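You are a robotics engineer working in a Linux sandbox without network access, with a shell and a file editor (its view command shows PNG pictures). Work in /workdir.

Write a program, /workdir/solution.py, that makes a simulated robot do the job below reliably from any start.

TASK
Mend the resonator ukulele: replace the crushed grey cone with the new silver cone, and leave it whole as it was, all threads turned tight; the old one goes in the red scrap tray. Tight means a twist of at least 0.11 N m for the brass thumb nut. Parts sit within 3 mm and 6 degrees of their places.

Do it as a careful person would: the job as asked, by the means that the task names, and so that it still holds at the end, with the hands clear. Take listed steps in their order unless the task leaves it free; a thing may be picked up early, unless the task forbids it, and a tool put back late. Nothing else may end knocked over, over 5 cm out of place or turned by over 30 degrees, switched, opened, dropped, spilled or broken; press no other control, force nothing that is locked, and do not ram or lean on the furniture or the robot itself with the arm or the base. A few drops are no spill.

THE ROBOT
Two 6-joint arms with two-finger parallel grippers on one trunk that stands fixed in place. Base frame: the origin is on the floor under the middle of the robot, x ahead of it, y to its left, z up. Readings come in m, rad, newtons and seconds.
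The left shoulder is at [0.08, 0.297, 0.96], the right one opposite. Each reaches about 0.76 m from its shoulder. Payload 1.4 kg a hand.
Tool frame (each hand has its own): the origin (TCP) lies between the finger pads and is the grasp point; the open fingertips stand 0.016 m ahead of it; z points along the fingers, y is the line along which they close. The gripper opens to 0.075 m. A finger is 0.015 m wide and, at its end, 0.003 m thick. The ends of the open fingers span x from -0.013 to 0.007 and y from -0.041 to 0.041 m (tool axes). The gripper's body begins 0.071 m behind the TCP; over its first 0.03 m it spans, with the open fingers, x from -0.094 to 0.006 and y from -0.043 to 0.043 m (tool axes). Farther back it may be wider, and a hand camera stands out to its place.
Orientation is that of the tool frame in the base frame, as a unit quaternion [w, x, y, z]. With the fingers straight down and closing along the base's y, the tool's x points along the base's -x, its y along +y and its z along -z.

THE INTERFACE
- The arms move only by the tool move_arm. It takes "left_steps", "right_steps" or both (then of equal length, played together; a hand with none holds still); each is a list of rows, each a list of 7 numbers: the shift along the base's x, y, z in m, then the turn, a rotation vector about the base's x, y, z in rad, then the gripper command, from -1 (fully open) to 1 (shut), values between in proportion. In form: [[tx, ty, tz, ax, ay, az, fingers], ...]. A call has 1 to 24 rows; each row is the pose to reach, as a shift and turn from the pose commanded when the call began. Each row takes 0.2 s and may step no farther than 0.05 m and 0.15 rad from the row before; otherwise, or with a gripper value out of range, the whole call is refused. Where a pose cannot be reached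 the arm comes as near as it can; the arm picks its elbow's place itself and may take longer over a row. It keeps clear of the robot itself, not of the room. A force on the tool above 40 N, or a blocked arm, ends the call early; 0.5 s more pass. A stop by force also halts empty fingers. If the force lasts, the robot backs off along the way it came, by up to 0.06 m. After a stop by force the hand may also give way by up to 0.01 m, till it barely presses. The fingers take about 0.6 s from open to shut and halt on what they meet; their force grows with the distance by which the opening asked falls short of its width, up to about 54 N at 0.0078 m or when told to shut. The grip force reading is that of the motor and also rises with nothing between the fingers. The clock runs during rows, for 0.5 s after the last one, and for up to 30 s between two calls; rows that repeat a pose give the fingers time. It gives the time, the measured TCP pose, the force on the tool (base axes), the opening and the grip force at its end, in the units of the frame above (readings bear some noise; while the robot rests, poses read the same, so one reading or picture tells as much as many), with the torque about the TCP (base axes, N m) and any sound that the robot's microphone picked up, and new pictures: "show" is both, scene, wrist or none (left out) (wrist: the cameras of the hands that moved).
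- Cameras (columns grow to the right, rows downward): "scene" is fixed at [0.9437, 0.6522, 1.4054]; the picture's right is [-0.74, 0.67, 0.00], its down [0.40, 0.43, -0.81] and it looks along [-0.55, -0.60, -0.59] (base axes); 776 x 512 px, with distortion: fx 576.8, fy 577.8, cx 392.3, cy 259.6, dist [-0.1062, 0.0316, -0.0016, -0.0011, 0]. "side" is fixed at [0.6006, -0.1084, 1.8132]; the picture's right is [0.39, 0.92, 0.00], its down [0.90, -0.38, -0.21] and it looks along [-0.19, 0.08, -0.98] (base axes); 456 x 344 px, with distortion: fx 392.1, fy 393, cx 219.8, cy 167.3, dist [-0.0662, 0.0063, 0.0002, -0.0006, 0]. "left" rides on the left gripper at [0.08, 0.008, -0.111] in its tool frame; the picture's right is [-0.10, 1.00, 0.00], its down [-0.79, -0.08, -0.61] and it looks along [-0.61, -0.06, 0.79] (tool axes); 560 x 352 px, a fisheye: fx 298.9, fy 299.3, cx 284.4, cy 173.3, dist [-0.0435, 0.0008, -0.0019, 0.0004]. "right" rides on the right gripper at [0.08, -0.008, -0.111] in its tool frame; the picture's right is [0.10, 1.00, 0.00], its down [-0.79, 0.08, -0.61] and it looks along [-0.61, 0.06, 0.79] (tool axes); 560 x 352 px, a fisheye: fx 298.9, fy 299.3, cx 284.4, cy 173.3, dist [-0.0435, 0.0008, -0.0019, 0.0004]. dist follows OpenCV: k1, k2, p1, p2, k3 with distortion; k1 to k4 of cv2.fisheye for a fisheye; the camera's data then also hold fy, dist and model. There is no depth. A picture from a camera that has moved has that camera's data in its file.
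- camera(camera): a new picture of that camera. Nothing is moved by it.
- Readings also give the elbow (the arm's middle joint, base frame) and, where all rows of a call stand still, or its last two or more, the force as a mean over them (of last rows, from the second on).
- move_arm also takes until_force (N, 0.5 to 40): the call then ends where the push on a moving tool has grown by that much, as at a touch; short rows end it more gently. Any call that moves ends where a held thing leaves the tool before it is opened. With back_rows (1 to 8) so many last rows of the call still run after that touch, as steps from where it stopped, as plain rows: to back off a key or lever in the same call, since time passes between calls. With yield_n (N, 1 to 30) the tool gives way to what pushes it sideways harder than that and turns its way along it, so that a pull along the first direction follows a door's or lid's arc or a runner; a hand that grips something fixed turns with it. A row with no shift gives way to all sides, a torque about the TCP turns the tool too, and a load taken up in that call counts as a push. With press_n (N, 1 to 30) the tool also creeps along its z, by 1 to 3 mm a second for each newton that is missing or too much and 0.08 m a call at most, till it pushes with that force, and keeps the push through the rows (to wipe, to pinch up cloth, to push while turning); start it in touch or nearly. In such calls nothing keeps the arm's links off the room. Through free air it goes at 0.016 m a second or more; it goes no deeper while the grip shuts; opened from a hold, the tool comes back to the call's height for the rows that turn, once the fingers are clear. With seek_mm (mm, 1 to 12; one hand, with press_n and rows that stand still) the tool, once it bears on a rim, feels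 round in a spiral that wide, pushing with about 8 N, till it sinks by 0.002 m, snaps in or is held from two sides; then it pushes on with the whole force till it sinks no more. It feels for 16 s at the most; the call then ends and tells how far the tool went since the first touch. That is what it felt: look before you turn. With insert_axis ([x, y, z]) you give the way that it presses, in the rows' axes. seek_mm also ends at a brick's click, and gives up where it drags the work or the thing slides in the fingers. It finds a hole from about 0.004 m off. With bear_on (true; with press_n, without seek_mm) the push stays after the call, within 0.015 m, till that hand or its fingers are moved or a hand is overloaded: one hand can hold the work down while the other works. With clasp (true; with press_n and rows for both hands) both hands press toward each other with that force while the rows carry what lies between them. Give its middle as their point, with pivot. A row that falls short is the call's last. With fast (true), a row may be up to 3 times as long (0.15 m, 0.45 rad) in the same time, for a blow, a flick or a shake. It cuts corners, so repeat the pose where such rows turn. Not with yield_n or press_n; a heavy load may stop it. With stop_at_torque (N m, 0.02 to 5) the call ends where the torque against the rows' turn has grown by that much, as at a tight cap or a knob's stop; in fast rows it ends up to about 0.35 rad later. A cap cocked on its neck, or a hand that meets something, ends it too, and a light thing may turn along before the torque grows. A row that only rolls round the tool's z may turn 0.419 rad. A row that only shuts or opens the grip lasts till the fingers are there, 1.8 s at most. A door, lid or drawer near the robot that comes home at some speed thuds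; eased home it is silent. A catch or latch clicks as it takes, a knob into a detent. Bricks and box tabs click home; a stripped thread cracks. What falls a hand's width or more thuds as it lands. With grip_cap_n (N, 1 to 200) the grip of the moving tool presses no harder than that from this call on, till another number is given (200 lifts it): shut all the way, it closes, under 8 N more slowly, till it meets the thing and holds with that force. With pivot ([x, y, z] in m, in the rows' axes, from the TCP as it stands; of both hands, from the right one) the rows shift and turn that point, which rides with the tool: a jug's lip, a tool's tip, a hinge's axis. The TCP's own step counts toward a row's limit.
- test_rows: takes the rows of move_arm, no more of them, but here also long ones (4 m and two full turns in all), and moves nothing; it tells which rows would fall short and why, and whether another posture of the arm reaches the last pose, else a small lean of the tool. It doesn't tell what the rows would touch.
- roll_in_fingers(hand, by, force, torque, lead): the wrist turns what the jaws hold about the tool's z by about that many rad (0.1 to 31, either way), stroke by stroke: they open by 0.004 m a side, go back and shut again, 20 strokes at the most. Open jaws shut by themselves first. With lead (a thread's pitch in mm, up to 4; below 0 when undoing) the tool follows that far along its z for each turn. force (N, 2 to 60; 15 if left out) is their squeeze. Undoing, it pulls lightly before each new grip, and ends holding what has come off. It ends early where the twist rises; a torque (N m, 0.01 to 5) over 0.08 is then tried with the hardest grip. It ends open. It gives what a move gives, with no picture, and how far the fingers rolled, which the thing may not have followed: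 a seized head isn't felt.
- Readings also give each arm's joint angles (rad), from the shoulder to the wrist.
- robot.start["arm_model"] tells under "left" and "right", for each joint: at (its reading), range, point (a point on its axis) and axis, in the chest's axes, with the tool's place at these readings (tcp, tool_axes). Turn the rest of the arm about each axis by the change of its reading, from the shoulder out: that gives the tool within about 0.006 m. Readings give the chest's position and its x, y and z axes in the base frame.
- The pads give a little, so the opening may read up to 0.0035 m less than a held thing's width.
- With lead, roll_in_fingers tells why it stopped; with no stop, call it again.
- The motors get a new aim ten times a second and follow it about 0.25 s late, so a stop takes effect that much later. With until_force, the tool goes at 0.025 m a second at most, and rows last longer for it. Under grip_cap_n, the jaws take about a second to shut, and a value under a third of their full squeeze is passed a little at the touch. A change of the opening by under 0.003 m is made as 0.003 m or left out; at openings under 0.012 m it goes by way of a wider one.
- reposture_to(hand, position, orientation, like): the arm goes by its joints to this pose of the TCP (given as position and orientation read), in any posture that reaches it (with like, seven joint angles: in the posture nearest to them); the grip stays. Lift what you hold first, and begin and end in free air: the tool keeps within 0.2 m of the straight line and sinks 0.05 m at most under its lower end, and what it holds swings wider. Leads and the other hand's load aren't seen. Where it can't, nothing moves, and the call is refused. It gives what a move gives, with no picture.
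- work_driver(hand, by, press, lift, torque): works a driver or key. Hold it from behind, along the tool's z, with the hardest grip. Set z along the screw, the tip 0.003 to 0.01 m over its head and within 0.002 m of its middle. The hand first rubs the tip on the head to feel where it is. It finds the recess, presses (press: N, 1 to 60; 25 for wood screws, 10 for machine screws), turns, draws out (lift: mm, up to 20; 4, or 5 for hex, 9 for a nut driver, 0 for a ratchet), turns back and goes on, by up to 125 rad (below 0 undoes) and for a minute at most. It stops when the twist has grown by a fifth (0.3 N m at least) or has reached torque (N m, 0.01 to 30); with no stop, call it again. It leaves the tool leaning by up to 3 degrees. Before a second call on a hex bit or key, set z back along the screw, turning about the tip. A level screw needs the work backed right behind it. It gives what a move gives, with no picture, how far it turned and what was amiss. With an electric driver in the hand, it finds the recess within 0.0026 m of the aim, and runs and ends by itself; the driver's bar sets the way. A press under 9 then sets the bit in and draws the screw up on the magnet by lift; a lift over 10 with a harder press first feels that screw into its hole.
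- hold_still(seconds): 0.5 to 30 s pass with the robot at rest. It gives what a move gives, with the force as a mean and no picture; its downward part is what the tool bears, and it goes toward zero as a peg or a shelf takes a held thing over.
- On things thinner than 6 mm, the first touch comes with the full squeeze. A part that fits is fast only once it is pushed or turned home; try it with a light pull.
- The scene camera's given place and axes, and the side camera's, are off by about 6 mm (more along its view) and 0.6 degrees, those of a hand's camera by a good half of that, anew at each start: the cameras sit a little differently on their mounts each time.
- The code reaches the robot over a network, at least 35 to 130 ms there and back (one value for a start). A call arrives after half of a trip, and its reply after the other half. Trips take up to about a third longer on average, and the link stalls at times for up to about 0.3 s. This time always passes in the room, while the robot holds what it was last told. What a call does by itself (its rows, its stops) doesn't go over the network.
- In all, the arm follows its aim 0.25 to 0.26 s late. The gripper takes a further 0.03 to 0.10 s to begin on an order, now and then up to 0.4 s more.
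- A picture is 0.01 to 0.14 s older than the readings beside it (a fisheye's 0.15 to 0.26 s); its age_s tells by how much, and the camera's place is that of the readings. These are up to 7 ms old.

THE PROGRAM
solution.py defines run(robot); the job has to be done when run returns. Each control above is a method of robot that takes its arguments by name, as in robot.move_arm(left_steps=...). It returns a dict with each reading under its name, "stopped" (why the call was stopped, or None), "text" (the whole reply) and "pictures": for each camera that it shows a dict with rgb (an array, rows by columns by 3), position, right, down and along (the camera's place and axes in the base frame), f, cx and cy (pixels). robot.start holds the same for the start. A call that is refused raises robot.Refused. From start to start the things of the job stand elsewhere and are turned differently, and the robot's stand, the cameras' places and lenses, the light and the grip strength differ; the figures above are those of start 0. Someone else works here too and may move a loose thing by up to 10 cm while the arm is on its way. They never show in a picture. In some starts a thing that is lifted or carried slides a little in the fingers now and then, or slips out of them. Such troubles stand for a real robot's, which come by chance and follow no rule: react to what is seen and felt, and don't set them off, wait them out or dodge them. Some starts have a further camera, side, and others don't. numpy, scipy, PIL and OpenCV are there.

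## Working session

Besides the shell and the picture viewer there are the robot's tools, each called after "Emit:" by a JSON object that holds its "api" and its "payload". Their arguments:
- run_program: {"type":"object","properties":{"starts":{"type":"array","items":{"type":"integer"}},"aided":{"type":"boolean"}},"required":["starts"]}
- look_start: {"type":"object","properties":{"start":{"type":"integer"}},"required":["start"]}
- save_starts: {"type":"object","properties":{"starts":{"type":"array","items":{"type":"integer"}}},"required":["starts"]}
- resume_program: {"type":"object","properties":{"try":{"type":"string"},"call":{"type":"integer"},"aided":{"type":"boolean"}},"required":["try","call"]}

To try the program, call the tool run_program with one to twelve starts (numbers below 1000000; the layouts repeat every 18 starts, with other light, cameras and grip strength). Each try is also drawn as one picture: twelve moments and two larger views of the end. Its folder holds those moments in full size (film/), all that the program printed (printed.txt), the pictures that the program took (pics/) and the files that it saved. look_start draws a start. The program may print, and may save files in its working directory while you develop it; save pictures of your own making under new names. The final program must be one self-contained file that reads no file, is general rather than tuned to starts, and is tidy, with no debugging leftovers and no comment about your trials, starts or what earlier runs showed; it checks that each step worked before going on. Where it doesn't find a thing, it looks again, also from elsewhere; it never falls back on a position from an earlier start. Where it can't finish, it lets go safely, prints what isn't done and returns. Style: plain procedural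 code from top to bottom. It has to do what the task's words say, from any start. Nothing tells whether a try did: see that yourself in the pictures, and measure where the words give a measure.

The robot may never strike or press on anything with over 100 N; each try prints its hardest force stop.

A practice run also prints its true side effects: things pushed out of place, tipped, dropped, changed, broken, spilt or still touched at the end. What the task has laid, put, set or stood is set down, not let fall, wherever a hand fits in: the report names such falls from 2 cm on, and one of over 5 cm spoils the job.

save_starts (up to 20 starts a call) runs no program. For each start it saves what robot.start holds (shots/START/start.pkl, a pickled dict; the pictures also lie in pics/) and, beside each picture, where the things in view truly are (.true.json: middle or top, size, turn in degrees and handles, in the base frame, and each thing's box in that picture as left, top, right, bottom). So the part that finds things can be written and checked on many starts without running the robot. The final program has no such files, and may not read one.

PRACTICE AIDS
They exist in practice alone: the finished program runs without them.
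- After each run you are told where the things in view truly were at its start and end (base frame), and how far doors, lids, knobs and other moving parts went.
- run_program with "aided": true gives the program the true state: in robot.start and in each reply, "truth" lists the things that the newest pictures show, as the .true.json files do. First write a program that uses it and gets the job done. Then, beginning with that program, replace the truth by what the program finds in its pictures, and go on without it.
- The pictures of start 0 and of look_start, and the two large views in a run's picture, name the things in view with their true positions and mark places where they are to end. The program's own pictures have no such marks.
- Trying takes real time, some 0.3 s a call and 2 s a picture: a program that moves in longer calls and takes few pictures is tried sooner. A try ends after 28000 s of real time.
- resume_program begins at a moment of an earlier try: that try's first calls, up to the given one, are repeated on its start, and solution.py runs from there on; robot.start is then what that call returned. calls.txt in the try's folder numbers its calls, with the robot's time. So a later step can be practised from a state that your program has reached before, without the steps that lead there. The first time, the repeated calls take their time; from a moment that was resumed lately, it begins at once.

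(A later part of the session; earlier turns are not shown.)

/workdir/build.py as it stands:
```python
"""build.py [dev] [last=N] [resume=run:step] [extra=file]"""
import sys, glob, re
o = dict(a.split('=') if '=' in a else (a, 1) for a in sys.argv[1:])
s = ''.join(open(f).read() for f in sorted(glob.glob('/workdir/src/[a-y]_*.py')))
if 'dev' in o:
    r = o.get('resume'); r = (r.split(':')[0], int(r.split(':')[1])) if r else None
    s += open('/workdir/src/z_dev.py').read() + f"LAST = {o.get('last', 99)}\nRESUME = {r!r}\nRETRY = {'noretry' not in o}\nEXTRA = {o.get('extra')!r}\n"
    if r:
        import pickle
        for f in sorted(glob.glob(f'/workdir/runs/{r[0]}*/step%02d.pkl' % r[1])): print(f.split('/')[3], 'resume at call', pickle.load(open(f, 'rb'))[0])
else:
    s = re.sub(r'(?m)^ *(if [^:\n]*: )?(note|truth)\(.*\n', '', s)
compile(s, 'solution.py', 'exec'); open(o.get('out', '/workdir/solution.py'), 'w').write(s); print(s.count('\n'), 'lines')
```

```bash
cd /workdir; cat src/g_room.py src/h_carry.py
```

```text
# ---------------------------------------------------------------- free room on the table, and choosing grips

CELL, HALF, MAP_MIDDLE = 4 * MM, 150, np.array([0.45, 0.1, TABLE])
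MAP_X, MAP_Y = np.meshgrid(*(MAP_MIDDLE[k] + np.arange(-HALF, HALF + 1) * CELL for k in (0, 1)))
TILTS = np.array([10, 15, 5, 0, 20, 25, 30, 35, 40, 44, 48, 52, 56, 60]) * DEG
SWINGS = np.array([0, -20, 20, -40, 40, -60, 60, -75, 75, -90, 90]) * DEG


def cells(points):
    return np.clip(((points[:, :2] - MAP_MIDDLE[:2]) / CELL).round().astype(np.int32) + HALF, 0, 2 * HALF)


def footprint(points, margin=0.0):
    """The map's cells under a convex thing, and those within margin of it."""
    outside = np.ones(MAP_X.shape, np.uint8)
    cv2.fillConvexPoly(outside, cv2.convexHull(cells(points)), 0)
    return room_in(outside) <= margin


def room_in(free):
    return cv2.distanceTransform(np.uint8(free), cv2.DIST_L2, cv2.DIST_MASK_PRECISE) * CELL


def tint_of(view):
    r, g, b = np.moveaxis(np.log(cv2.GaussianBlur(view.rgb, (0, 0), 1.0) + 10), -1, 0)
    return np.stack([g - r, g - b], -1)


def mat_in(job, view):
    """The map's cells that a view shows, and those in which it shows the green mat."""
    green = np.float32(norm(tint_of(view) - job.tint, axis=-1) < 0.1)
    shown, green = top_down(view, [view.clear, green], MAP_MIDDLE, HALF, CELL)
    shown = (shown > 0.99) & (np.hypot(MAP_X - view.pose[0, 3], MAP_Y - view.pose[1, 3]) < 0.6)
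    return shown, shown & (green > 0.6)


def map_table(job, views):
    """Note where the mat is bare, where it is bare but for tape, and where other things lie on it."""
    tints = np.vstack([tint_of(view)[view.clear > 0] for view in views])
    job.tint = np.median(tints[(abs(tints - (0.25, 0.2)) < (0.18, 0.22)).all(1) & (tints.sum(1) > 0.22)], 0)
    job.mat = np.any([mat_in(job, hide_others(job, view, None, TABLE))[1] for view in views], 0)
    job.mat = cv2.medianBlur(np.uint8(job.mat), 3) > 0
    job.flat = room_in(room_in(~job.mat) <= 14 * MM) > 14 * MM
    wide = room_in(job.flat) > 12 * MM
    table = footprint(np.c_[MAP_X[wide], MAP_Y[wide]])
    job.clutter = table & ~job.flat
    job.flat |= np.roll(job.flat, -12, axis=1) & ~table  # the plate may stand a little over the front edge
    for thing in loose_things(job):
        job.clutter &= ~footprint(apply(thing.pose, thing.hull[0]), 20 * MM)


def height_map(job, part):
    """How high the things other than a part stand over each cell of the map."""
    heights = np.where(MAP_X < BEAM_FRONT, BEAM_TOP, TABLE + 35 * MM * job.clutter)
    for other in (job.body, job.tray, *job.parts):
        if other is not part and other.pose is not None:
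            foot, top = (apply(other.pose, points) for points in other.hull)
            for points, z in ((foot, (foot[:, 2].mean() + top[:, 2].max()) / 2), (top, top[:, 2].max())):
                heights = np.maximum(heights, z * footprint(points))
    if not job.plate.seated:
        heights[footprint(apply(job.body.pose, job.new_cone.hull[0]))] = DECK
    return cv2.dilate(heights, np.ones((3, 3)))


def free_spots(job, arm, part):
    """Places on the table where a part can wait, the best first."""
    free = (job.flat if part is job.plate else job.mat) & (MAP_X > BEAM_FRONT + 15 * MM)
    taken = [(thing, thing.pose) for thing in loose_things(job) if thing is not part]
    if part is not job.plate and job.kept is not None:
        taken.append((job.plate, job.kept))
    for thing, pose in taken:
        free &= ~footprint(apply(pose, thing.hull[0]), 8 * MM)
    room = room_in(free) - part.radius
    far = np.hypot(MAP_X - arm.pivots[0, 0], MAP_Y - arm.pivots[0, 1])
    way = np.hypot(MAP_X - part.pose[0, 3], MAP_Y - part.pose[1, 3])
    cost = 0.2 * way + np.maximum(0, far - 0.46) + np.maximum(0, 0.3 - far) - 2 * np.minimum(room, 0.02)
    least = 0 if part is job.plate else 8 * MM
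    cost[(room <= least) | (far > 0.69)] = np.inf
    spots = []
    while len(spots) < 60 and np.isfinite(cost.min()):
        best = np.unravel_index(cost.argmin(), cost.shape)
        spots.append(level(MAP_X[best], MAP_Y[best], TABLE))
        cost[np.hypot(MAP_X - MAP_X[best], MAP_Y - MAP_Y[best]) < 15 * MM] = np.inf
    return spots


def check_spot(job, arm, part, spot):
    """Make sure by the newest picture that nothing has been put on a place since the map was made."""
    view = hide_others(job, hand_view(arm), None, TABLE)
    shown, green = mat_in(job, view)
    area = footprint(apply(spot, part.hull[0]), 0 if part is job.plate else 8 * MM)
    shown &= area & (room_in(job.mat) > CELL)
    note('spot', part.name, shown.sum(), 'of', area.sum(), 'green', (shown & green).sum())
    if (shown & ~green).sum() > 0.2 * area.sum():
        job.mat[area] = job.flat[area] = False
        raise Trouble(f'the place for the {part.name} is taken')


def clears(arm, tool, gap, heights, spare=1):
    """Whether the hand above its fingertips, and its camera, stay over the heights."""
    gripper = np.array([(x, y, -56) for x in (6, -44, -94) for y in (-45, 0, 45)]) * MM
    camera = apply(arm.mount, np.array([(x, y, 0) for x in (-20, 0, 20) for y in (-20, 20)]) * MM)
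    points = apply(tool, np.vstack([*finger_blocks(gap)[2:4], gripper, camera]))
    column, row = cells(points).T
    return (points[:, 2] > heights[row, column] + 5 * MM * spare).all()


def in_view(arm, tool, heights):
    """Whether nothing stands between the hand's camera and its fingertips."""
    line = np.linspace(apply(tool, TIP), (tool @ arm.mount)[:3, 3], 12)[3:]
    column, row = cells(line).T
    return (line[:, 2] > heights[row, column] + 8 * MM).all()


def usable(arm, tool, part, heights, spare=1):
    if spare and part.radius < 0.03 and apply(tool, TIP)[2] < TABLE + 0.02 and not in_view(arm, tool, heights):
        return False
    return clears(arm, tool, part.width + 12 * MM, heights, spare) and \
        in_reach(arm, tool, spare) and in_reach(arm, at_cruise(tool), spare)


def grip_pose(part, heading, tilt):
    return pinch_pose(apply(part.pose, UP * part.grip), heading, tilt)


def squared_to(part, heading):
    """A part's pose once fingers with this heading have shut on it: its y axis lies along them."""
    yaw = heading + np.pi / 2
    if part.period and abs(wrap(yaw - yaw_of(part.pose))) > np.pi / 2:
        yaw += np.pi
    return level(*part.pose[:3, 3], yaw)


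def placing(arm, part, held, goal, keyed, heights, spare=1):
    """The goal, turned as suits the arm unless it is keyed; None if the hand cannot put the part there."""
    ahead = bearing(arm, goal[:3, 3]) - heading_of(goal @ inv(held))
    for turn in [0] if keyed else ahead + SWINGS:
        turned = goal @ level(0, 0, 0, turn)
        if usable(arm, turned @ inv(held), part, heights, spare):
            return turned
    return None


def choose_grip(job, arm, part, goals, keyed=False, tilts=TILTS):
    """The heading and tilt with which a part can be both taken and put at the first goal that allows any."""
    heights, grips = height_map(job, part), []
    ahead = bearing(arm, part.pose[:3, 3])
    swings = wrap(yaw_of(part.pose) - ahead + np.array([-np.pi, np.pi]) / 2) if part.period else SWINGS
    for tilt in tilts:
        for heading in ahead + np.array(sorted(swings, key=abs)):
            if usable(arm, grip_pose(part, heading, tilt), part, heights):
                grips.append((heading, tilt, inv(grip_pose(part, heading, tilt)) @ squared_to(part, heading)))
                if not part.period:
                    break
    for goal in goals:
        for heading, tilt, held in grips:
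            if placing(arm, part, held, goal, keyed, heights) is not None:
                note('grip', arm.side, part.name, 'swing', round(wrap(heading - ahead) / DEG), 'tilt', round(tilt / DEG), pose=goal)
                return SimpleNamespace(heading=heading, tilt=tilt, goal=goal)
    raise Trouble(f'the {part.name} cannot be taken where it is to go')


# ---------------------------------------------------------------- taking and putting

def shut_opening(part):
    return max(0.0, part.width - 5 * MM)


def holds(arm):
    return arm.load is not None and arm.gap > shut_opening(arm.load) + 1.2 * MM


def measure_load(arm):
    """Renew how the load sits in the fingers, where it may have slid; whether the newest picture told that."""
    part, tool = arm.load, true_pose(arm)
    if not holds(arm):
        raise Trouble(f'the {part.name} slipped from the fingers')
    view = hand_view(arm, hide_fingers=part.outline is not NUT)
    spread = np.array([0.5 * MM, 2 * MM, min(2 * MM, part.radius / 20), 2 * DEG, 0.5 * DEG, 0.7 * DEG])
    slides = [level(*TIP) @ twist(np.r_[x * MM, 0, z * MM, 0, pitch * DEG, 0]) @ level(*-TIP)
              for pitch in (0, -7, 7, -15, 15)[:1 if part.outline is NUT else 5] for z in (0, 4) for x in (0, -4, 4)]
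    found = best_of(fit(view, part.outline, tool @ slide @ arm.held, spread) for slide in slides)
    note('held', part.name, round(found.share, 2), found.hits, pose=found.pose, was=tool @ arm.held)
    if found.share > 0.45:
        arm.held = inv(tool) @ found.pose
    part.pose = tool @ arm.held
    return found.share > 0.45


def hover(job, arm, part, heading, tilt):
    """Bring the open fingers a little over a part and see afresh where it is."""
    arm.opening = part.width + 12 * MM
    tool = raised(grip_pose(part, heading, tilt), 25 * MM)
    near = norm((aimed_pose(arm) - tool)[:2, 3]) < 12 * MM
    (move if near else travel)(arm, tool, look=True)
    if not sight(job, arm, job.body if part.seated else part):
        raise Trouble(f'the {part.name} is no longer where it was')


def pick(job, arm, part, heading, tilt):
    """Take a part, lift it clear of what it stood on, and check that it came and came alone."""
    yaw = yaw_of(part.pose)
    hover(job, arm, part, heading, tilt)
    if part.period:
        heading += wrap(yaw_of(part.pose) - yaw)
    tool = grip_pose(part, heading, tilt)
    settle(arm, tool)
    set_fingers(arm, shut_opening(part))
    arm.load, arm.held, arm.came_from = part, inv(true_pose(arm)) @ squared_to(part, heading), tool
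    arm.held[1, 3] = 0
    note('shut', part.name, arm.gap, arm.reply[arm.side + '_finger_force'], pose=true_pose(arm), was=tool)
    if not holds(arm):
        arm.load = None
        raise Trouble(f'the fingers missed the {part.name}')
    was_seated, part.seated = part.seated, False
    move(arm, raised(tool, 2 * part.depth + 5 * MM if was_seated else 15 * MM), 6 * MM, look=True)
    truth(part.name)
    if was_seated and holds(arm):
        sight(job, arm, job.body)
        note('lifted', pose=part.pose, was=job.body.pose @ part.seat)
        if (inv(job.body.pose @ part.seat) @ part.pose)[2, 3] < part.depth + 2 * MM:
            move(arm, tool, 6 * MM)
            arm.load, part.seated = None, True
            raise Trouble(f'the {part.name} is not free')
    measure_load(arm)
    under_beam = BEAM_FRONT + part.radius + 8 * MM - part.pose[0, 3]
    if under_beam > 0:
        move(arm, level(under_beam, 0, 0) @ aimed_pose(arm), 0.01)


def first_placing(job, arm, goals, keyed=False):
    """The first of the goals at which the hand can put its load, turned as suits it."""
    heights = height_map(job, arm.load)
    for spare in (1, 0):
        for goal in goals:
            turned = placing(arm, arm.load, arm.held, goal, keyed, heights, spare)
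            if turned is not None:
                return turned
    raise Trouble(f'there is no place in reach for the {arm.load.name}')


def has_moved(job, arm, base):
    """Look past the load, from one side and the other, for a thing that it hides; whether that has been moved."""
    was, tool, shoulder = base.pose, at_cruise(aimed_pose(arm)), level(*arm.pivots[0])
    for turn in np.array([12, -12, 22, -22]) * DEG * (1 if arm.side == 'left' else -1):
        travel(arm, shoulder @ level(0, 0, 0, turn) @ inv(shoulder) @ tool, look=True)
        if sight(job, arm, base, 0.13):
            return norm((base.pose - was)[:2, 3]) > 8 * MM or abs(wrap(yaw_of(base.pose) - yaw_of(was))) > 3 * DEG
    raise Trouble(f'the {base.name} is no longer where it was')


def bring_over(job, arm, base, seat, keyed=False):
    """Carry the load to just over its seat in the body or the tray; gives the seat as seen from there."""
    part = arm.load
    for _ in range(3):
        turned = inv(base.pose) @ first_placing(job, arm, [base.pose @ seat], keyed)
        travel(arm, at_cruise(base.pose @ turned @ inv(arm.held)), look=True)
        measured = measure_load(arm)
        if sight(job, arm, base) or not has_moved(job, arm, base):
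            break
    else:
        raise Trouble(f'the {base.name} does not stay where it is')
    move(arm, at_cruise(base.pose @ turned @ inv(arm.held)))
    move(arm, raised(base.pose @ turned, 2 * part.depth + 4 * MM) @ inv(arm.held), look=True)
    measured |= measure_load(arm)
    if not sight(job, arm, base) and base is job.body:
        raise Trouble('the body is no longer where it was')
    if not measured and base is job.body and part.outline is not NUT:
        raise Trouble(f'the {part.name} sits badly in the fingers')
    return base.pose @ turned


def press_home(arm, goal, always_stir=False):
    """Lower the load onto its stud, pin or well, stir it till it drops in, and press it down."""
    part = arm.load
    trim = settle(arm, raised(goal, part.depth + 2 * MM) @ inv(arm.held))

    def go(rise, offsets=((0, 0, 0),)):
        follow(arm, [trim @ level(x, y, rise) @ goal @ level(0, 0, 0, turn) @ inv(arm.held) for x, y, turn in offsets])
        note('press', part.name, arm.reply[arm.side + '_ft_force'], pose=true_pose(arm) @ arm.held, was=goal)
        return (inv(goal) @ true_pose(arm) @ arm.held)[2, 3]

    entry = min(part.depth, 6 * MM)
    push = part.depth - entry - 3 * MM
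    height = go(push, [(0, 0, 0)])
    for radius in np.array([1.5, 2.7, 4]) * MM:
        if height < part.depth - entry / 2 and not always_stir:
            break
        angles, always_stir = np.arange(10) * np.pi / 4, False
        height = go(push, [(radius * np.cos(a), radius * np.sin(a), radius * 6 * np.sin(2.5 * a) * bool(part.period))
                           for a in angles] + [(0, 0, 0)])
    if height < part.depth - entry / 2 and push > -3 * MM:
        height = go(-3 * MM)
    truth(part.name)
    if not holds(arm) or height > entry / 2:
        raise Trouble(f'the {part.name} does not go into its seat')


def release(arm):
    """Open the fingers, rise a little, and take a picture."""
    part = arm.load
    part.pose = true_pose(arm) @ arm.held
    set_fingers(arm, part.width + 12 * MM)
    arm.load = None
    move(arm, raised(aimed_pose(arm), 35 * MM), 0.015, look=True)
    truth(part.name)


def lower_onto(arm, goal):
    tool = goal @ inv(arm.held)
    follow(arm, [raised(tool, rise * MM) for rise in (20, 8, 2, -2, -4)])
    release(arm)


def set_aside(job, arm):
    """Put the load on a free place on the table."""
    part = arm.load
    spot = first_placing(job, arm, free_spots(job, arm, part))
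    travel(arm, raised(spot, 45 * MM) @ inv(arm.held), look=True)
    measure_load(arm)
    check_spot(job, arm, part, spot)
    lower_onto(arm, spot)
    if not sight(job, arm, part):
        raise Trouble(f'the {part.name} does not lie where it was put')


def fetch(job, arm, part, goals, keyed=False, tilts=TILTS):
    """Find a part and take it with a grip that suits one of the goals."""
    thing = job.body if part.seated else part
    try:
        grip = choose_grip(job, arm, part, goals(), keyed, tilts)
        locate(job, arm, thing, wrap(grip.heading - bearing(arm, part.pose[:3, 3])), min(grip.tilt, 25 * DEG))
    except Trouble:
        locate(job, arm, thing)
    grip = choose_grip(job, arm, part, goals(), keyed, tilts)
    pick(job, arm, part, grip.heading, grip.tilt)


def let_go(job):
    """Leave both hands empty and clear of the work, with whatever they held set down."""
    for arm in (job.left, job.right):
        for _ in range(3):
            if holds(arm):
                try:
                    move(arm, at_cruise(aimed_pose(arm)), 0.01)
                    set_aside(job, arm)
                except Trouble as trouble:
                    note('let go:', trouble)
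        if holds(arm):
            travel(arm, arm.came_from)
        elif arm.load:
            arm.load.pose = level(*(true_pose(arm) @ arm.held)[:2, 3], TABLE, yaw_of(true_pose(arm) @ arm.held))
        arm.load = None
        set_fingers(arm, min(0.075, arm.gap + 10 * MM), grip_cap_n=200)
        move(arm, at_cruise(aimed_pose(arm)))
```

```bash
cd /workdir; cat src/i_nuts.py src/y_run.py src/z_dev.py
```

```text
# ---------------------------------------------------------------- turning the thumb nuts

PITCH, NUT_TIGHT, NUT_FREE = 0.8 * MM, 2 * MM, 7 * MM


def stud_pose(job, nut, heading, tilt, height=4 * MM):
    return pinch_pose(apply(job.body.pose, [*nut.seat[:2, 3], height]), heading, tilt)


def swing_step(tilt):
    """Radians a row in a quick stroke: fewer where the wrist goes round a wider circle."""
    return min(0.435, 0.435 * np.sqrt(0.079 / (0.044 + 0.2 * np.sin(tilt))))


def choose_swing(job, arm, nut):
    """The tilt at which strokes round a stud turn its nut fastest, and the headings between which they go."""
    heights, ahead, best = height_map(job, nut), bearing(arm, (job.body.pose @ nut.seat)[:3, 3]), None
    for tilt in np.arange(10, 46, 5) * DEG:
        if not usable(arm, stud_pose(job, nut, ahead, tilt), nut, heights):
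            continue
        ends = [ahead, ahead]
        for k, step in enumerate((-4 * DEG, 4 * DEG)):
            while clears(arm, tool := stud_pose(job, nut, ends[k] + step, tilt), 24 * MM, heights) and \
                    in_reach(arm, tool):
                ends[k] += step
        span = ends[1] - ends[0]
        rate = (span - 1.2 * swing_step(tilt)) / (2 * span / swing_step(tilt) + 3) * (1 - tilt / 3)
        if span > 45 * DEG and (best is None or rate > best.rate):
            best = SimpleNamespace(tilt=tilt, ahead=ahead, low=ends[0], high=ends[1], rate=rate)
    if best is None:
        raise Trouble('a stud is out of reach')
    note('swing', round(best.tilt / DEG), round((best.low - ahead) / DEG), round((best.high - ahead) / DEG))
    return best


def arc(job, nut, swing, start, end, step, height=4 * MM):
    """Poses that turn the hand about a stud's axis."""
    headings = np.linspace(start, end, int(abs(end - start) / step) + 2)[1:]
    return [stud_pose(job, nut, heading, swing.tilt, height) for heading in headings]


def heading_now(arm, swing):
    return swing.ahead + wrap(heading_of(aimed_pose(arm)) - swing.ahead)


def spin(job, arm, nut, swing, height, goal):
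    """Turn a nut from one height to another by quick strokes, which bear down on it so that a loose one stays on."""
    start, end = (swing.low, swing.high) if goal > height else (swing.high, swing.low)
    rise = PITCH * (swing.high - swing.low - 1.2 * swing_step(swing.tilt)) / (2 * np.pi)
    for k, foot in enumerate(np.arange(height, goal, np.copysign(rise, goal - height))):
        grip = np.interp(foot, [NUT_TIGHT, NUT_FREE], [3.5 * MM, 6.5 * MM])
        back = arc(job, nut, swing, heading_now(arm, swing), start, swing_step(swing.tilt), grip)
        forth = arc(job, nut, swing, start, end, swing_step(swing.tilt), 3.5 * MM)
        squeeze = 8 * MM if goal > height and k == 0 else 12 * MM
        follow(arm, back + forth, [23 * MM] * len(back) + [squeeze] * len(forth), fast=True)
        if not squeeze + 1.2 * MM < arm.gap < 17.5 * MM:
            raise Trouble('the thumb nut is not between the fingers')
    note('spun', k + 1, arm.gap, arm.reply[arm.side + '_finger_force'], arm.reply[arm.side + '_ft_force'])


def tighten(job, arm, nut, swing):
    """Turn a nut slowly till it twice in a row stops the wrist; whether it did."""
    stops = 0
    for _ in range(int(4 * np.pi / (swing.high - swing.low)) + 2):
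        start = min(swing.high, heading_now(arm, swing) + 1.2) if stops else swing.high
        back = arc(job, nut, swing, heading_now(arm, swing), start, swing_step(swing.tilt))
        follow(arm, back, [23 * MM] * len(back), fast=True, grip_cap_n=200)
        follow(arm, back[-1:] * 4, [0.0] * 4, grip_cap_n=35)
        if not 12 * MM < arm.gap < 17.5 * MM:
            raise Trouble('the thumb nut is not between the fingers')
        follow(arm, arc(job, nut, swing, start, max(swing.low, start - 3.1), 0.135), stop_at_torque=0.18)
        turned = start - heading_now(arm, swing)
        note('tighten', round(turned, 2), bool(arm.reply['stopped']), arm.gap, arm.reply[arm.side + '_finger_force'])
        stops = stops + 1 if arm.reply['stopped'] and (stops == 0 or turned < 0.7) else int(bool(arm.reply['stopped']))
        if stops == 2:
            break
    set_fingers(arm, 23 * MM, grip_cap_n=200)
    return stops == 2


def nut_height(job, arm, nut):
    """How high a nut's foot stands over the deck in the newest picture; None if its stud is bare."""
    view, seat = hand_view(arm), job.body.pose @ nut.seat
    found = max((fit(view, NUT, raised(seat, rise * MM), freedom(0.3, 4, 0.1, 0.01), (4, 3, 2, 2))
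                 for rise in (-5, -2.5, 0)), key=lambda found: found.hits)
    height = (inv(job.body.pose) @ found.pose)[2, 3]
    note('nut height', round(found.share, 2), found.hits, round(height / MM, 1))
    truth('nut', 'body')
    if found.share < 0.45 or not -MM < height < NUT_FREE + 2.5 * MM:
        return None
    if nut.bias is None:  # the first picture shows the nut as it is when tight
        nut.bias = np.clip(height - NUT_TIGHT, -1.5 * MM, 1.5 * MM)
    return height - nut.bias


def look_at_stud(job, arm, nut, swing):
    """Swing back over a stud with open fingers and measure how high its nut stands."""
    if norm((aimed_pose(arm) - stud_pose(job, nut, heading_now(arm, swing), swing.tilt))[:3, 3]) < 8 * MM:
        back = arc(job, nut, swing, heading_now(arm, swing), swing.ahead, swing_step(swing.tilt))
        follow(arm, back, [23 * MM] * len(back), fast=True)
    hover(job, arm, nut, swing.ahead, swing.tilt)
    height = nut_height(job, arm, nut)
    if height is None:
        nut.seated = False
        raise Trouble('a thumb nut is not on its stud')
    return height


def unscrew(job, arm, nut):
    """Undo a nut till it stands loose on its stud, and lift it off."""
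    locate(job, arm, job.body)
    swing = choose_swing(job, arm, nut)
    for batch in range(5):
        height = look_at_stud(job, arm, nut, swing)
        if batch and height > NUT_FREE - (0.3 + 0.4 * batch) * PITCH:
            return pick(job, arm, nut, swing.ahead, swing.tilt)
        settle(arm, stud_pose(job, nut, swing.ahead, swing.tilt))
        spin(job, arm, nut, swing, np.clip(height, NUT_TIGHT, NUT_FREE - PITCH), NUT_FREE + 0.8 * PITCH)
    raise Trouble('a thumb nut does not come loose')


def screw_on(job, nut):
    """Set a nut on its stud and turn it tight."""
    arm = job.left
    if nut.seated:
        locate(job, arm, job.body)
    swing = choose_swing(job, arm, nut)
    if nut.seated:
        height = look_at_stud(job, arm, nut, swing)
        settle(arm, stud_pose(job, nut, swing.ahead, swing.tilt))
    else:
        fetch(job, arm, nut, lambda: [job.body.pose @ nut.seat], tilts=[swing.tilt, *TILTS])
        press_home(arm, bring_over(job, arm, job.body, nut.seat), always_stir=True)
        tool = aimed_pose(arm)
        about = level(*(true_pose(arm) @ arm.held)[:3, 3])
        turns = np.linspace(0, max(-1.0, swing.low - heading_now(arm, swing)), 6)[1:]
        follow(arm, [about @ level(0, 0, 0, turn) @ inv(about) @ tool for turn in turns], fast=True)
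        set_fingers(arm, 23 * MM)
        arm.load, nut.seated, height = None, True, NUT_FREE - PITCH
        place(job, job.body, job.body.pose)
    for _ in range(3):
        if height > NUT_TIGHT + PITCH:
            spin(job, arm, nut, swing, height, NUT_TIGHT)
        tight = tighten(job, arm, nut, swing)
        height = look_at_stud(job, arm, nut, swing)
        if tight and height < NUT_TIGHT + 2 * PITCH:
            return
        settle(arm, stud_pose(job, nut, swing.ahead, swing.tilt))
    raise Trouble('a thumb nut does not turn tight')


# ---------------------------------------------------------------- the job

def look_over(job):
    """Find the body, the tray and the new cone, map the table, and keep a place free for the plate."""
    arm = job.left
    park(job.right)
    if not arm.ready:
        prepare_arm(job, arm)
    views = table_views(arm)
    seen = fixed_views(job)
    for thing in (job.tray, job.new_cone):
        if thing.pose is None:
            thing.pose = next(iter(likely_poses(job, seen + views, thing, [TABLE])), None)
    if not job.new_cone.seated:
        locate(job, arm, job.new_cone)
    locate(job, arm, job.body)
    map_table(job, views)
    if job.plate.seated:
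        job.kept = choose_grip(job, arm, job.plate, free_spots(job, arm, job.plate)).goal
    truth('cone', 'plate', 'tray')


def take_off(job, part):
    """Take a nut, the plate or the bridge off the body and set it on the table."""
    arm = job.left
    if not part.seated:
        locate(job, arm, part)
        if part.pose[2, 3] < TABLE + 15 * MM:
            return
    if part.seated and part.outline is NUT:
        unscrew(job, arm, part)
    else:
        if part is job.plate:
            travel(arm, look_pose(arm, job.kept[:3, 3], height=CRUISE + 0.03), look=True)
            check_spot(job, arm, part, job.kept)
        fetch(job, arm, part, lambda: free_spots(job, arm, part))
    set_aside(job, arm)


def tray_seat(job, arm):
    """The place for the crushed cone in the tray's frame: a little toward the arm from the middle of its floor."""
    x, y, _ = apply(inv(job.tray.pose), arm.pivots[0])
    return level(*np.clip([x / 40, y / 40], -8 * MM, 8 * MM), 4 * MM)


def in_tray(job):
    middle = (inv(job.tray.pose) @ job.old_cone.pose)[:3, 3]
    return not job.old_cone.seated and abs(middle[:2]).max() < 23 * MM and middle[2] < 12 * MM


def scrap_old_cone(job):
    """Lay the crushed cone in the tray, with the arm that needs to lean less for it."""
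    cone, leans = job.old_cone, {}
    if job.tray.pose is None:
        locate(job, job.left, job.tray)
    for arm in (job.left, job.right):
        try:
            lean = choose_grip(job, arm, cone, [job.tray.pose @ tray_seat(job, arm)]).tilt
            leans[arm.side] = max(lean, 35 * DEG)
        except Trouble:
            leans[arm.side] = np.inf
    arm, idle = (job.left, job.right) if leans['left'] < leans['right'] + DEG else (job.right, job.left)
    park(idle)
    if not arm.ready:
        prepare_arm(job, arm)
    locate(job, arm, job.tray)
    fetch(job, arm, cone, lambda: [job.tray.pose @ tray_seat(job, arm)])
    lower_onto(arm, bring_over(job, arm, job.tray, tray_seat(job, arm)))
    locate(job, arm, job.tray)
    if not (sight(job, arm, cone) and in_tray(job)):
        raise Trouble('the crushed cone does not lie in the tray')
    park(job.right)


def put_back(job, part):
    """Seat the new cone, the bridge or the plate in the body, and check by a picture that it sits right."""
    arm, body, keyed = job.left, job.body, bool(part.period)
    fetch(job, arm, part, lambda: [body.pose @ part.seat], keyed)
    press_home(arm, bring_over(job, arm, body, part.seat, keyed))
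    release(arm)
    sight(job, arm, body)
    seat = body.pose @ part.seat
    outline, spread = (HUB, freedom(2, 0.2, 0.01, 0.01)) if part is job.new_cone else (part.outline, freedom(2, 2, 1, 2))
    found = fit(hand_view(arm), outline, seat, spread, (6, 4, 2, 2))
    off = untwist(inv(seat) @ found.pose)
    note('seated', part.name, round(found.share, 2), pose=found.pose, was=seat)
    if found.share < 0.5 or norm(off[:3]) > 3 * MM or norm(off[3:]) > 4 * DEG:
        raise Trouble(f'the {part.name} does not sit right')
    part.seated = True
    place(job, body, body.pose)
    if part is job.new_cone:
        job.bridge.seat[:2, 3] = off[:2]


def finish(job):
    park(job.left)
    park(job.right)


def list_steps(job):
    return [('look over the table', look_over),
            *[(f'take off thumb nut {k + 1}', take_off, nut) for k, nut in enumerate(job.nuts)],
            ('take off the cover plate', take_off, job.plate),
            ('take off the bridge', take_off, job.bridge),
            ('lay the crushed cone in the tray', scrap_old_cone),
            ('seat the new cone', put_back, job.new_cone),
            ('put the bridge back', put_back, job.bridge),
            ('put the cover plate back', put_back, job.plate),
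            *[(f'screw on thumb nut {k + 1}', screw_on, nut) for k, nut in enumerate(job.nuts)],
            ('draw the hands back', finish)]


def attempt(job, step, *parts):
    """Do a step; after a mishap, free the hands, look the table over and do the step afresh."""
    for tries in range(4):
        try:
            if tries:
                let_go(job)
                look_over(job)
            return step(job, *parts)
        except (Trouble, job.robot.Refused) as trouble:
            note('TROUBLE', trouble)
            if tries == 3:
                raise


def run(robot):
    job = make_job(robot)
    steps = list_steps(job)
    for k, (_, step, *parts) in enumerate(steps):
        try:
            attempt(job, step, *parts)
        except (Trouble, robot.Refused) as trouble:
            print(f'Stopped: {trouble}. Not done:', '; '.join(words for words, *_ in steps[k:]))
            let_go(job)
            return


# ================================================================ development only
import pickle, time, sys
np.set_printoptions(precision=1, suppress=True, linewidth=170)
REC = None
def mmdeg(T): x = untwist(T); return np.r_[x[:3] * 1e3, np.degrees(x[3:])].round(1)
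def note(*a, pose=None, was=None):
    s = ' '.join(map(str, a))
    if pose is not None: s += ' ' + str(mmdeg(pose if was is None else inv(was) @ pose))
    print('  #%d t%.0f' % (len(REC.log) - 1, REC.clock) if REC else '', s)
def truth(*names):
    r = next((r for _, _, r in REC.log[::-1] if r.get('truth')), {})
    out = []
    for t in r.get('truth', []):
        if any(n in t['name'] for n in names): out.append(' '.join(map(str, (t['name'].split()[-1], t.get('centre'), t.get('yaw'), t.get('tilt') or '', t.get('foot_top_z')[0]))))
    if out: print('        TRUE', ' | '.join(out))
def packed(r):
    return {**r, 'pictures': {n: {**{k: v for k, v in p.items() if k != 'rgb'}, 'png': cv2.imencode('.png', p['rgb'])[1]} for n, p in r.get('pictures', {}).items()}}
class Rec:
    def __init__(s, robot): s._r = robot; s.start = robot.start; s.Refused = robot.Refused; s.log = [('start', {}, robot.start)]; s.clock = 0
    def __getattr__(s, n):
        f = getattr(s._r, n)
        def g(**kw):
            try: r = f(**kw)
            except s.Refused as e:
                print('REFUSED', n, e); s.log.append((n, kw, {'refused': str(e)})); raise
            s.log.append((n, kw, packed(r))); s.clock = r.get('clock', s.clock)
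            ex = [l for l in r['text'].split('\n') if not l.startswith(('left_', 'right_', 'clock', 'chest', 'left joints', 'right joints'))]
            if r.get('stopped') or (ex and n != 'camera'): print('  #%d t%.0f' % (len(s.log) - 1, s.clock), 'REPLY', r.get('stopped'), ex)
            return r
        return g
    def dump(s):
        for n, kw, r in s.log:
            for p in r.get('pictures', {}).values():
                if 'rgb' in p: p['png'] = cv2.imencode('.png', p.pop('rgb'))[1]
        pickle.dump(s.log, open('log.pkl', 'wb'))
def checkpoint(job, k):
    robot = job.robot; keep = (job.left.reply, job.right.reply)
    job.robot = job.left.robot = job.right.robot = job.left.reply = job.right.reply = None
    pickle.dump((len(robot.log) - 1, job), open('step%02d.pkl' % k, 'wb'))
    job.robot = job.left.robot = job.right.robot = robot; job.left.reply, job.right.reply = keep
def load_log(run):
    log = pickle.load(open(f'/workdir/runs/{run}/log.pkl', 'rb'))
    for n, kw, r in log:
        for p in r.get('pictures', {}).values():
            if 'png' in p: p['rgb'] = cv2.imdecode(p.pop('png'), 1)
    return log
def load_job(run, k, robot=None):
    call, job = pickle.load(open(f'/workdir/runs/{run}/step%02d.pkl' % k, 'rb')); log = load_log(run)[:call + 1]
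    job.robot = job.left.robot = job.right.robot = robot
    job.left.reply = job.right.reply = next(r for _, _, r in log[::-1] if 'clock' in r)
    if robot: robot.log[:] = log; robot.start = log[0][2]
    return job
def run(robot):
    global REC
    robot = REC = Rec(robot); t0 = time.time()
    import io; real_out = sys.stdout; buf = sys.stdout = io.StringIO()
    try:
        if RESUME:
            import glob
            def far(d):
                j = pickle.load(open(d + '/step%02d.pkl' % RESUME[1], 'rb'))[1]
                return norm(j.left.read[:3, 3] - robot.start['left_position']) + norm(j.right.read[:3, 3] - robot.start['right_position'])
            d = min((f.rsplit('/', 1)[0] for f in glob.glob(f'/workdir/runs/{RESUME[0]}*/step%02d.pkl' % RESUME[1])), key=far); print('resumed from', d, far(d))
        job = load_job(d.split('/')[-1], RESUME[1], robot) if RESUME else make_job(robot)
        steps = list_steps(job)
        for k in range(RESUME[1] if RESUME else 0, min(LAST + 1, len(steps))):
            checkpoint(job, k); print('STEP', k, steps[k][0], 'call', len(robot.log) - 1, 't', robot.clock, 'real %.0f' % (time.time() - t0))
            try: attempt(job, *steps[k][1:]) if RETRY else steps[k][1](job, *steps[k][2:])
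            except (Trouble, robot.Refused) as e:
                print('GAVE UP', e); RETRY and let_go(job); break
        else:
            checkpoint(job, k + 1); print('END call', len(robot.log) - 1, 't', robot.clock, 'real %.0f' % (time.time() - t0))
            if EXTRA: exec(open('/workdir/' + EXTRA).read(), {**globals(), 'job': job})
    finally:
        robot.dump(); sys.stdout = real_out; open('notes.txt', 'w').write(buf.getvalue())
        print('\n'.join(l[:150] for l in buf.getvalue().split('\n') if any(w in l for w in ('TROUBLE', 'GAVE', 'END', 'REFUSED'))))
```

```bash
cd /workdir; python3 build.py dev noretry; cat nt; cat pp.py; cat ed.py; cat dv.py
```

```text
1507 lines
#!/bin/bash
# nt RUN_startS [fromstep] [tostep]
awk -v a=${2:-0} -v b=${3:-99} '/^STEP/{s=$2} s>=a&&s<=b' /workdir/runs/$1/notes.txt | cut -c1-${W:-170}
from dv import *
ims=[]
for a in sys.argv[1:]:
    run,cs=a.split(':'); log=load_log(run)
    for c in map(int,cs.split(',')):
        for n,p in log[c][2].get('pictures',{}).items():
            im=p['rgb'].copy()
            if im.shape[1]>560: im=cv2.resize(im,(534,352),interpolation=cv2.INTER_AREA)
            cv2.putText(im,f'{run} {c}',(5,20),0,0.6,(255,0,255),1); ims.append(im)
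save('v/a.png',grid(ims,3))
def sub(f,a,b,n=1):
    f='/workdir/src/'+f; s=open(f).read(); assert s.count(a)>=1,(f,a); assert n==0 or s.count(a)==1,('many',f,a); open(f,'w').write(s.replace(a,b))

def between(f,a,b,new):
    f='/workdir/src/'+f; s=open(f).read(); i=s.index(a); j=s.index(b,i) if b else len(s); open(f,'w').write(s[:i]+new+s[j:])
import glob as _g
for _f in sorted(_g.glob('/workdir/src/[a-z]_*.py')): exec(compile(open(_f).read(),_f,'exec'))
import json
np.set_printoptions(precision=3)
def save(name,rgb): cv2.imwrite(name,np.ascontiguousarray(np.uint8(np.clip(rgb,0,255))[...,::-1]))
def fake(start): return SimpleNamespace(start=start)
def show(view,shape=None,pose=None,sc=2,im=None,col=(255,0,255),rad=0.8):
    if im is None: im=cv2.resize(view.lens['rgb'],None,fx=sc,fy=sc,interpolation=cv2.INTER_CUBIC)
    if shape is not None:
        for u in project(view,apply(pose,shape[:,:3])): cv2.circle(im,tuple(int(v) for v in np.round(((u+0.5)*sc-0.5)*16)),int(rad*16),col,-1,cv2.LINE_AA,4)
    return im
def grid(ims,cols):
    H=max(m.shape[0] for m in ims); W=max(m.shape[1] for m in ims); o=np.zeros(((len(ims)+cols-1)//cols*H,cols*W,3),np.uint8)
    for k,m in enumerate(ims): o[k//cols*H:k//cols*H+m.shape[0],k%cols*W:k%cols*W+m.shape[1]]=m
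    return o
def truth_of(i):
    T={}
    for f in sorted(_g.glob(f'/workdir/shots/{i}/pics/*.true.json')):
        for t in json.load(open(f))['things']: T[t['name']]=t
    return T
def view_at(job,log,c,side='left',**k):
    arm=getattr(job,side); take_reading(arm,log[c][2]); return hand_view(arm,**k)
```

Emit:
{"api": "run_program", "payload": {"starts": [10,4,7,1,13], "aided": true}}

```text
start 10: the program ran to its end; ended at 393 s after 137 calls; force stops 0; side effects: ru old cone is still touched; picture: runs/021_start10/film.png
truly, at the start (base frame, m): teal resonator ukulele body middle [0.366, 0.102, 0.774], turned -74.0 degrees; new silver cone middle [0.325, 0.389, 0.758], turned -98.0 degrees; round wooden bridge middle [0.356, 0.138, 0.813], turned -74.0 degrees; silver cover plate middle [0.356, 0.138, 0.813], turned -74.0 degrees; brass thumb nut middle [0.332, 0.22, 0.805], turned -74.0 degrees; brass thumb nut middle [0.434, 0.104, 0.805], turned -74.0 degrees; brass thumb nut middle [0.309, 0.067, 0.805], turned -74.0 degrees; crushed grey cone middle [0.356, 0.138, 0.792], turned -74.0 degrees; scrap top [0.345, -0.202, 0.744], turned -89.0 degrees; red scrap tray middle [0.345, -0.202, 0.754], turned -89.0 degrees; polishing cloth middle [0.544, 0.43, 0.76], its own corners [[0.553, 0.39, 0.741], [0.618, 0.45, 0.741], [0.565, 0.371, 0.765], [0.422, 0.464, 0.741]], 22% lying open; brass baseplate middle [0.5, -0.202, 0.747], turned -90.0 degrees; wound coil middle [0.585, -0.192, 0.746], turned -90.0 degrees
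truly, at the end (base frame, m): teal resonator ukulele body middle [0.366, 0.102, 0.774], turned -74.0 degrees; new silver cone middle [0.325, 0.389, 0.758], turned -98.0 degrees; round wooden bridge middle [0.442, 0.377, 0.748], turned -77.0 degrees; silver cover plate middle [0.535, 0.265, 0.755], turned -93.0 degrees; brass thumb nut middle [0.408, 0.274, 0.744], turned -158.0 degrees; brass thumb nut middle [0.491, 0.14, 0.744], turned 117.0 degrees; brass thumb nut middle [0.415, 0.328, 0.744], turned -89.0 degrees; crushed grey cone middle [0.437, -0.132, 0.86], turned -94.0 degrees; scrap top [0.345, -0.202, 0.744], turned -89.0 degrees; brass baseplate middle [0.5, -0.202, 0.747], turned -90.0 degrees; red scrap tray middle [0.345, -0.202, 0.754], turned -89.0 degrees; wound coil middle [0.585, -0.192, 0.746], turned -90.0 degrees; wound coil middle [0.643, -0.192, 0.746], turned -90.0 degrees; steel pole piece middle [0.484, -0.491, 0.759], turned -90.0 degrees; steel pole piece middle [0.484, -0.525, 0.759], turned -90.0 degrees; steel pole piece middle [0.484, -0.559, 0.759], turned -90.0 degrees
GAVE UP a pose is out of reach

start 4: the program ran to its end; ended at 474 s after 170 calls; force stops 0; side effects: none; picture: runs/021_start4/film.png
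truly, at the start (base frame, m): teal resonator ukulele body middle [0.451, 0.112, 0.774], turned -98.0 degrees; new silver cone middle [0.49, 0.363, 0.759], turned -90.0 degrees; round wooden bridge middle [0.456, 0.149, 0.813], turned -98.0 degrees; silver cover plate middle [0.456, 0.149, 0.813], turned -98.0 degrees; brass thumb nut middle [0.468, 0.234, 0.805], turned -98.0 degrees; brass thumb nut middle [0.513, 0.086, 0.805], turned -98.0 degrees; brass thumb nut middle [0.384, 0.104, 0.805], turned -98.0 degrees; crushed grey cone middle [0.456, 0.149, 0.792], turned -98.0 degrees; scrap top [0.424, -0.226, 0.744], turned -80.0 degrees; red scrap tray middle [0.424, -0.226, 0.754], turned -80.0 degrees; brass baseplate middle [0.6, -0.202, 0.747], turned -90.0 degrees
truly, at the end (base frame, m): teal resonator ukulele body middle [0.451, 0.112, 0.774], turned -98.0 degrees; new silver cone middle [0.49, 0.363, 0.759], turned -90.0 degrees; round wooden bridge middle [0.367, 0.347, 0.748], turned -81.0 degrees; silver cover plate middle [0.649, 0.245, 0.755], turned -95.0 degrees; brass thumb nut middle [0.376, 0.266, 0.744], turned 156.0 degrees; brass thumb nut middle [0.372, -0.045, 0.744], turned -145.0 degrees; brass thumb nut middle [0.348, -0.023, 0.744], turned -97.0 degrees; crushed grey cone middle [0.42, -0.23, 0.762], turned -136.0 degrees; scrap top [0.424, -0.226, 0.744], turned -80.0 degrees; polishing cloth middle [0.644, 0.43, 0.76], its own corners [[0.653, 0.39, 0.741], [0.718, 0.45, 0.741], [0.665, 0.371, 0.765], [0.522, 0.464, 0.741]], 22% lying open; red scrap tray middle [0.424, -0.226, 0.754], turned -80.0 degrees; black tone knob middle [0.638, 0.672, 0.756], turned -90.0 degrees; steel pole piece middle [0.584, -0.491, 0.759],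 turned -90.0 degrees; knurled cap nut middle [0.7, 0.67, 0.754], turned -90.0 degrees; steel pole piece middle [0.584, -0.525, 0.759], turned -90.0 degrees; steel pole piece middle [0.584, -0.559, 0.759], turned -90.0 degrees
GAVE UP the new cone is no longer where it was

start 7: the program ran to its end; ended at 259 s after 82 calls; force stops 0; side effects: ru nut1 is still touched; picture: runs/021_start7/film.png
truly, at the start (base frame, m): teal resonator ukulele body middle [0.556, 0.111, 0.774], turned -89.0 degrees; new silver cone middle [0.463, 0.346, 0.758], turned -93.0 degrees; round wooden bridge middle [0.556, 0.149, 0.813], turned -89.0 degrees; silver cover plate middle [0.556, 0.149, 0.813], turned -89.0 degrees; brass thumb nut middle [0.555, 0.234, 0.805], turned -89.0 degrees; brass thumb nut middle [0.621, 0.095, 0.805], turned -89.0 degrees; brass thumb nut middle [0.491, 0.094, 0.805], turned -89.0 degrees; crushed grey cone middle [0.556, 0.149, 0.792], turned -89.0 degrees; scrap top [0.416, -0.256, 0.744], turned -97.0 degrees; red scrap tray middle [0.416, -0.256, 0.754], turned -97.0 degrees; brass baseplate middle [0.6, -0.202, 0.747], turned -90.0 degrees
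truly, at the end (base frame, m): teal resonator ukulele body middle [0.557, 0.112, 0.774], turned -89.0 degrees; new silver cone middle [0.463, 0.346, 0.758], turned -93.0 degrees; round wooden bridge middle [0.556, 0.149, 0.813], turned -89.0 degrees; silver cover plate middle [0.556, 0.149, 0.813], turned -89.0 degrees; brass thumb nut middle [0.623, 0.096, 0.81], turned 56.0 degrees; brass thumb nut middle [0.492, 0.094, 0.805], turned -89.0 degrees; crushed grey cone middle [0.556, 0.149, 0.792], turned -89.0 degrees; scrap top [0.416, -0.256, 0.744], turned -97.0 degrees; wound coil middle [0.685, -0.192, 0.746], turned -90.0 degrees; brass baseplate middle [0.6, -0.202, 0.747], turned -90.0 degrees; wound coil middle [0.743, -0.192, 0.746], turned -90.0 degrees; red scrap tray middle [0.416, -0.256, 0.754], turned -97.0 degrees; polishing cloth middle [0.644, 0.43, 0.76], its own corners [[0.653, 0.39, 0.741], [0.718, 0.45, 0.741], [0.665, 0.371, 0.765], [0.522, 0.464, 0.741]], 22% lying open; ukulele neck leaflet middle [0.977, 0.098, 0.873], turned -90.0 degrees; cream pickup cover middle [0.82, -0.197, 0.752], turned -90.0 degrees; wax tin middle [0.84, 0.393, 0.76], turned -90.0 degrees
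GAVE UP stopped in row 14 (left hand): the held thing left the tool; the commanded pose is now the measured one

start 1: the program ran to its end; ended at 493 s after 204 calls; force stops 0; side effects: none; picture: runs/021_start1/film.png
truly, at the start (base frame, m): teal resonator ukulele body middle [0.485, 0.203, 0.774], turned -64.0 degrees; new silver cone middle [0.229, 0.313, 0.759], turned -42.0 degrees; round wooden bridge middle [0.468, 0.237, 0.813], turned -64.0 degrees; silver cover plate middle [0.468, 0.236, 0.813], turned -64.0 degrees; brass thumb nut middle [0.431, 0.313, 0.805], turned -64.0 degrees; brass thumb nut middle [0.55, 0.216, 0.805], turned -64.0 degrees; brass thumb nut middle [0.433, 0.159, 0.805], turned -64.0 degrees; crushed grey cone middle [0.468, 0.236, 0.792], turned -64.0 degrees; scrap top [0.603, -0.118, 0.744], turned -41.0 degrees; polishing cloth middle [0.293, 0.477, 0.76], its own corners [[0.328, 0.454, 0.741], [0.331, 0.543, 0.741], [0.35, 0.45, 0.765], [0.182, 0.414, 0.741]], 22% lying open; wax tin middle [0.458, 0.589, 0.76], turned -45.0 degrees; white spray cap middle [0.398, 0.649, 0.759], turned -45.0 degrees; red scrap tray middle [0.603, -0.118, 0.754], turned -41.0 degrees; lemon oil middle [0.521, 0.645, 0.778], turned -45.0 degrees; black tone knob middle [0.117, 0.643, 0.756], turned -45.0 degrees; knurled cap nut middle [0.163, 0.686, 0.754], turned -45.0 degrees
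truly, at the end (base frame, m): teal resonator ukulele body middle [0.485, 0.203, 0.774], turned -64.0 degrees; new silver cone middle [0.469, 0.237, 0.792], turned 20.0 degrees; round wooden bridge middle [0.469, 0.237, 0.813], turned -64.0 degrees; silver cover plate middle [0.468, 0.237, 0.813], turned -64.0 degrees; brass thumb nut middle [0.445, 0.42, 0.747], turned -89.0 degrees; brass thumb nut middle [0.504, 0.384, 0.744], turned 120.0 degrees; brass thumb nut middle [0.425, 0.073, 0.744], turned -53.0 degrees; crushed grey cone middle [0.598, -0.116, 0.762], turned -93.0 degrees; scrap top [0.603, -0.118, 0.744], turned -41.0 degrees; polishing cloth middle [0.293, 0.476, 0.76], its own corners [[0.328, 0.454, 0.741], [0.331, 0.543, 0.741], [0.35, 0.45, 0.765], [0.183, 0.415, 0.741]], 22% lying open; wax tin middle [0.458, 0.589, 0.76], turned -45.0 degrees; white spray cap middle [0.398, 0.649, 0.759], turned -45.0 degrees; lemon oil middle [0.521, 0.645, 0.778], turned -45.0 degrees; ukulele neck leaflet middle [0.763, 0.477, 0.873], turned -45.0 degrees; wooden care box middle [0.486, 0.673, 0.755], turned -45.0 degrees; polish spray middle [0.458, 0.709, 0.791], turned -45.0 degrees
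GAVE UP the thumb nut is not between the fingers

start 13: the program ran to its end; ended at 611 s after 257 calls; force stops 0; side effects: none; picture: runs/021_start13/film.png
truly, at the start (base frame, m): teal resonator ukulele body middle [0.484, 0.053, 0.774], turned -54.0 degrees; new silver cone middle [0.324, 0.266, 0.758], turned -46.0 degrees; round wooden bridge middle [0.462, 0.083, 0.813], turned -54.0 degrees; silver cover plate middle [0.462, 0.083, 0.813], turned -54.0 degrees; brass thumb nut middle [0.413, 0.152, 0.805], turned -54.0 degrees; brass thumb nut middle [0.547, 0.077, 0.805], turned -54.0 degrees; brass thumb nut middle [0.441, 0.001, 0.805], turned -54.0 degrees; crushed grey cone middle [0.462, 0.083, 0.792], turned -54.0 degrees; scrap top [0.757, -0.21, 0.744], turned -35.0 degrees; polishing cloth middle [0.399, 0.441, 0.76], its own corners [[0.434, 0.419, 0.741], [0.437, 0.508, 0.741], [0.456, 0.414, 0.765], [0.289, 0.379, 0.741]], 22% lying open
truly, at the end (base frame, m): teal resonator ukulele body middle [0.483, 0.053, 0.774], turned -54.0 degrees; new silver cone middle [0.463, 0.083, 0.792], turned -67.0 degrees; round wooden bridge middle [0.463, 0.083, 0.813], turned -54.0 degrees; silver cover plate middle [0.462, 0.084, 0.813], turned -54.0 degrees; brass thumb nut middle [0.412, 0.152, 0.805], turned 4.0 degrees; brass thumb nut middle [0.637, 0.127, 0.747], turned 123.0 degrees; brass thumb nut middle [0.344, 0.163, 0.744], turned 149.0 degrees; crushed grey cone middle [0.75, -0.21, 0.762], turned -91.0 degrees; scrap top [0.757, -0.21, 0.744], turned -35.0 degrees; brass baseplate middle [0.815, -0.037, 0.747], turned -45.0 degrees; wound coil middle [0.868, 0.03, 0.746], turned -45.0 degrees; red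 scrap tray middle [0.757, -0.21, 0.754], turned -35.0 degrees; wound coil middle [0.909, 0.071, 0.746], turned -45.0 degrees; polishing cloth middle [0.399, 0.441, 0.76], its own corners [[0.434, 0.419, 0.741], [0.437, 0.508, 0.741], [0.456, 0.414, 0.765], [0.289, 0.379, 0.741]], 22% lying open; cream pickup cover middle [0.967, 0.122, 0.752], turned -45.0 degrees
GAVE UP the thumb nut is not between the fingers
```

```bash
cd /workdir; ./nt 021_start10 6 | tail -22; echo; ./nt 021_start4 7; echo; ./nt 021_start7 2 | tail -22
```

```text
STEP 6 lay the crushed cone in the tray call 127 t 369.7 real 915
  #127 t370 grip left crushed cone swing 0 tilt 30 [ 329.4 -204.3  744.     0.     0.     3. ]
  #127 t370 grip right crushed cone swing 0 tilt 20 [ 329.1 -214.2  744.     0.     0.     3. ]
  #129 t376 sight tray 0.95 75 [ 4.2  3.4  7.  -0.4 -0.7 -1.7]
  #129 t376 grip left crushed cone swing 0 tilt 25 [ 333.2 -200.5  750.8   -0.4   -0.7    1.3]
  #130 t380 sight body 1.0 125 [ 0.5  0.1 -1.1 -0.2 -0.2  0.1]
  #130 t380 grip left crushed cone swing 0 tilt 25 [ 333.2 -200.5  750.8   -0.4   -0.7    1.3]
  #131 t381 sight body 1.0 85 [-0.2  0.1  0.4 -0.1 -0.3  0.1]
  #134 t385 shut crushed cone 0.0222 22.5 [-0.1 -0.8  0.7  0.2  0.3 -0.1]
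  #135 t388 sight body 1.0 46 [ 1.3  0.   0.4 -0.2 -0.1 -0.5]
  #135 t388 lifted [ -0.8  -0.7  52.5   0.2  -0.2 135.3]
  #135 t388 held crushed cone 0.88 71 [ 0.1  0.5  0.8 -0.7  0.2 -0. ]
  #136 t391 held crushed cone 0.88 71 [-0.   0.1  0.   0.1 -0.1 -0. ]
  #136 t391 sight tray 0.19 3 [ 2.2 -0.  -0.2 -0.   0.  -0. ]
  #137 t393 sight tray 0.95 42 [ 1.9 -0.8 -0.1 -0.1  0.1 -0.5]
GAVE UP a pose is out of reach

STEP 7 seat the new cone call 168 t 469.7 real 1003
  #168 t470 grip left new cone swing 0 tilt 10 [453.5 151.2 774.8   0.    0.1 -97.7]
  #169 t472 sight new cone 0.75 110 [-0.8  0.2 -0.9  0.4 -0.5 -0. ]
  #169 t472 grip left new cone swing 0 tilt 10 [453.5 151.2 774.8   0.    0.1 -97.7]
  #170 t474 sight new cone 0.56 73 [ 0.5 -0.2  0.6  0.2 -0.2 -0. ]
GAVE UP the new cone is no longer where it was

STEP 2 take off thumb nut 2 call 50 t 155.8 real 383
  #51 t158 sight body 0.95 496 [-0.1  0.2 -0.7  0.   0.2 -0. ]
  #51 t158 swing 40 -52 52
  #52 t160 sight body 0.89 267 [ 2.7 -0.3  0.4  0.2 -0.1 -0.1]
  #52 t160 nut height 0.95 42 1.9
        TRUE body [0.556, 0.112, 0.774] -89.0  0.74 | nut [0.448, 0.238, 0.744] -177.0  0.74 | nut [0.621, 0.095, 0.805] -89.0  0.8 | nut [0.491, 0.094, 0.805] -89.0  0.8
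  #82 t259 REPLY stopped in row 14 (left hand): the held thing left the tool; the commanded pose is now the measured one ['stopped in row 14 (left hand): the held thing l
GAVE UP stopped in row 14 (left hand): the held thing left the tool; the commanded pose is now the measured one
```

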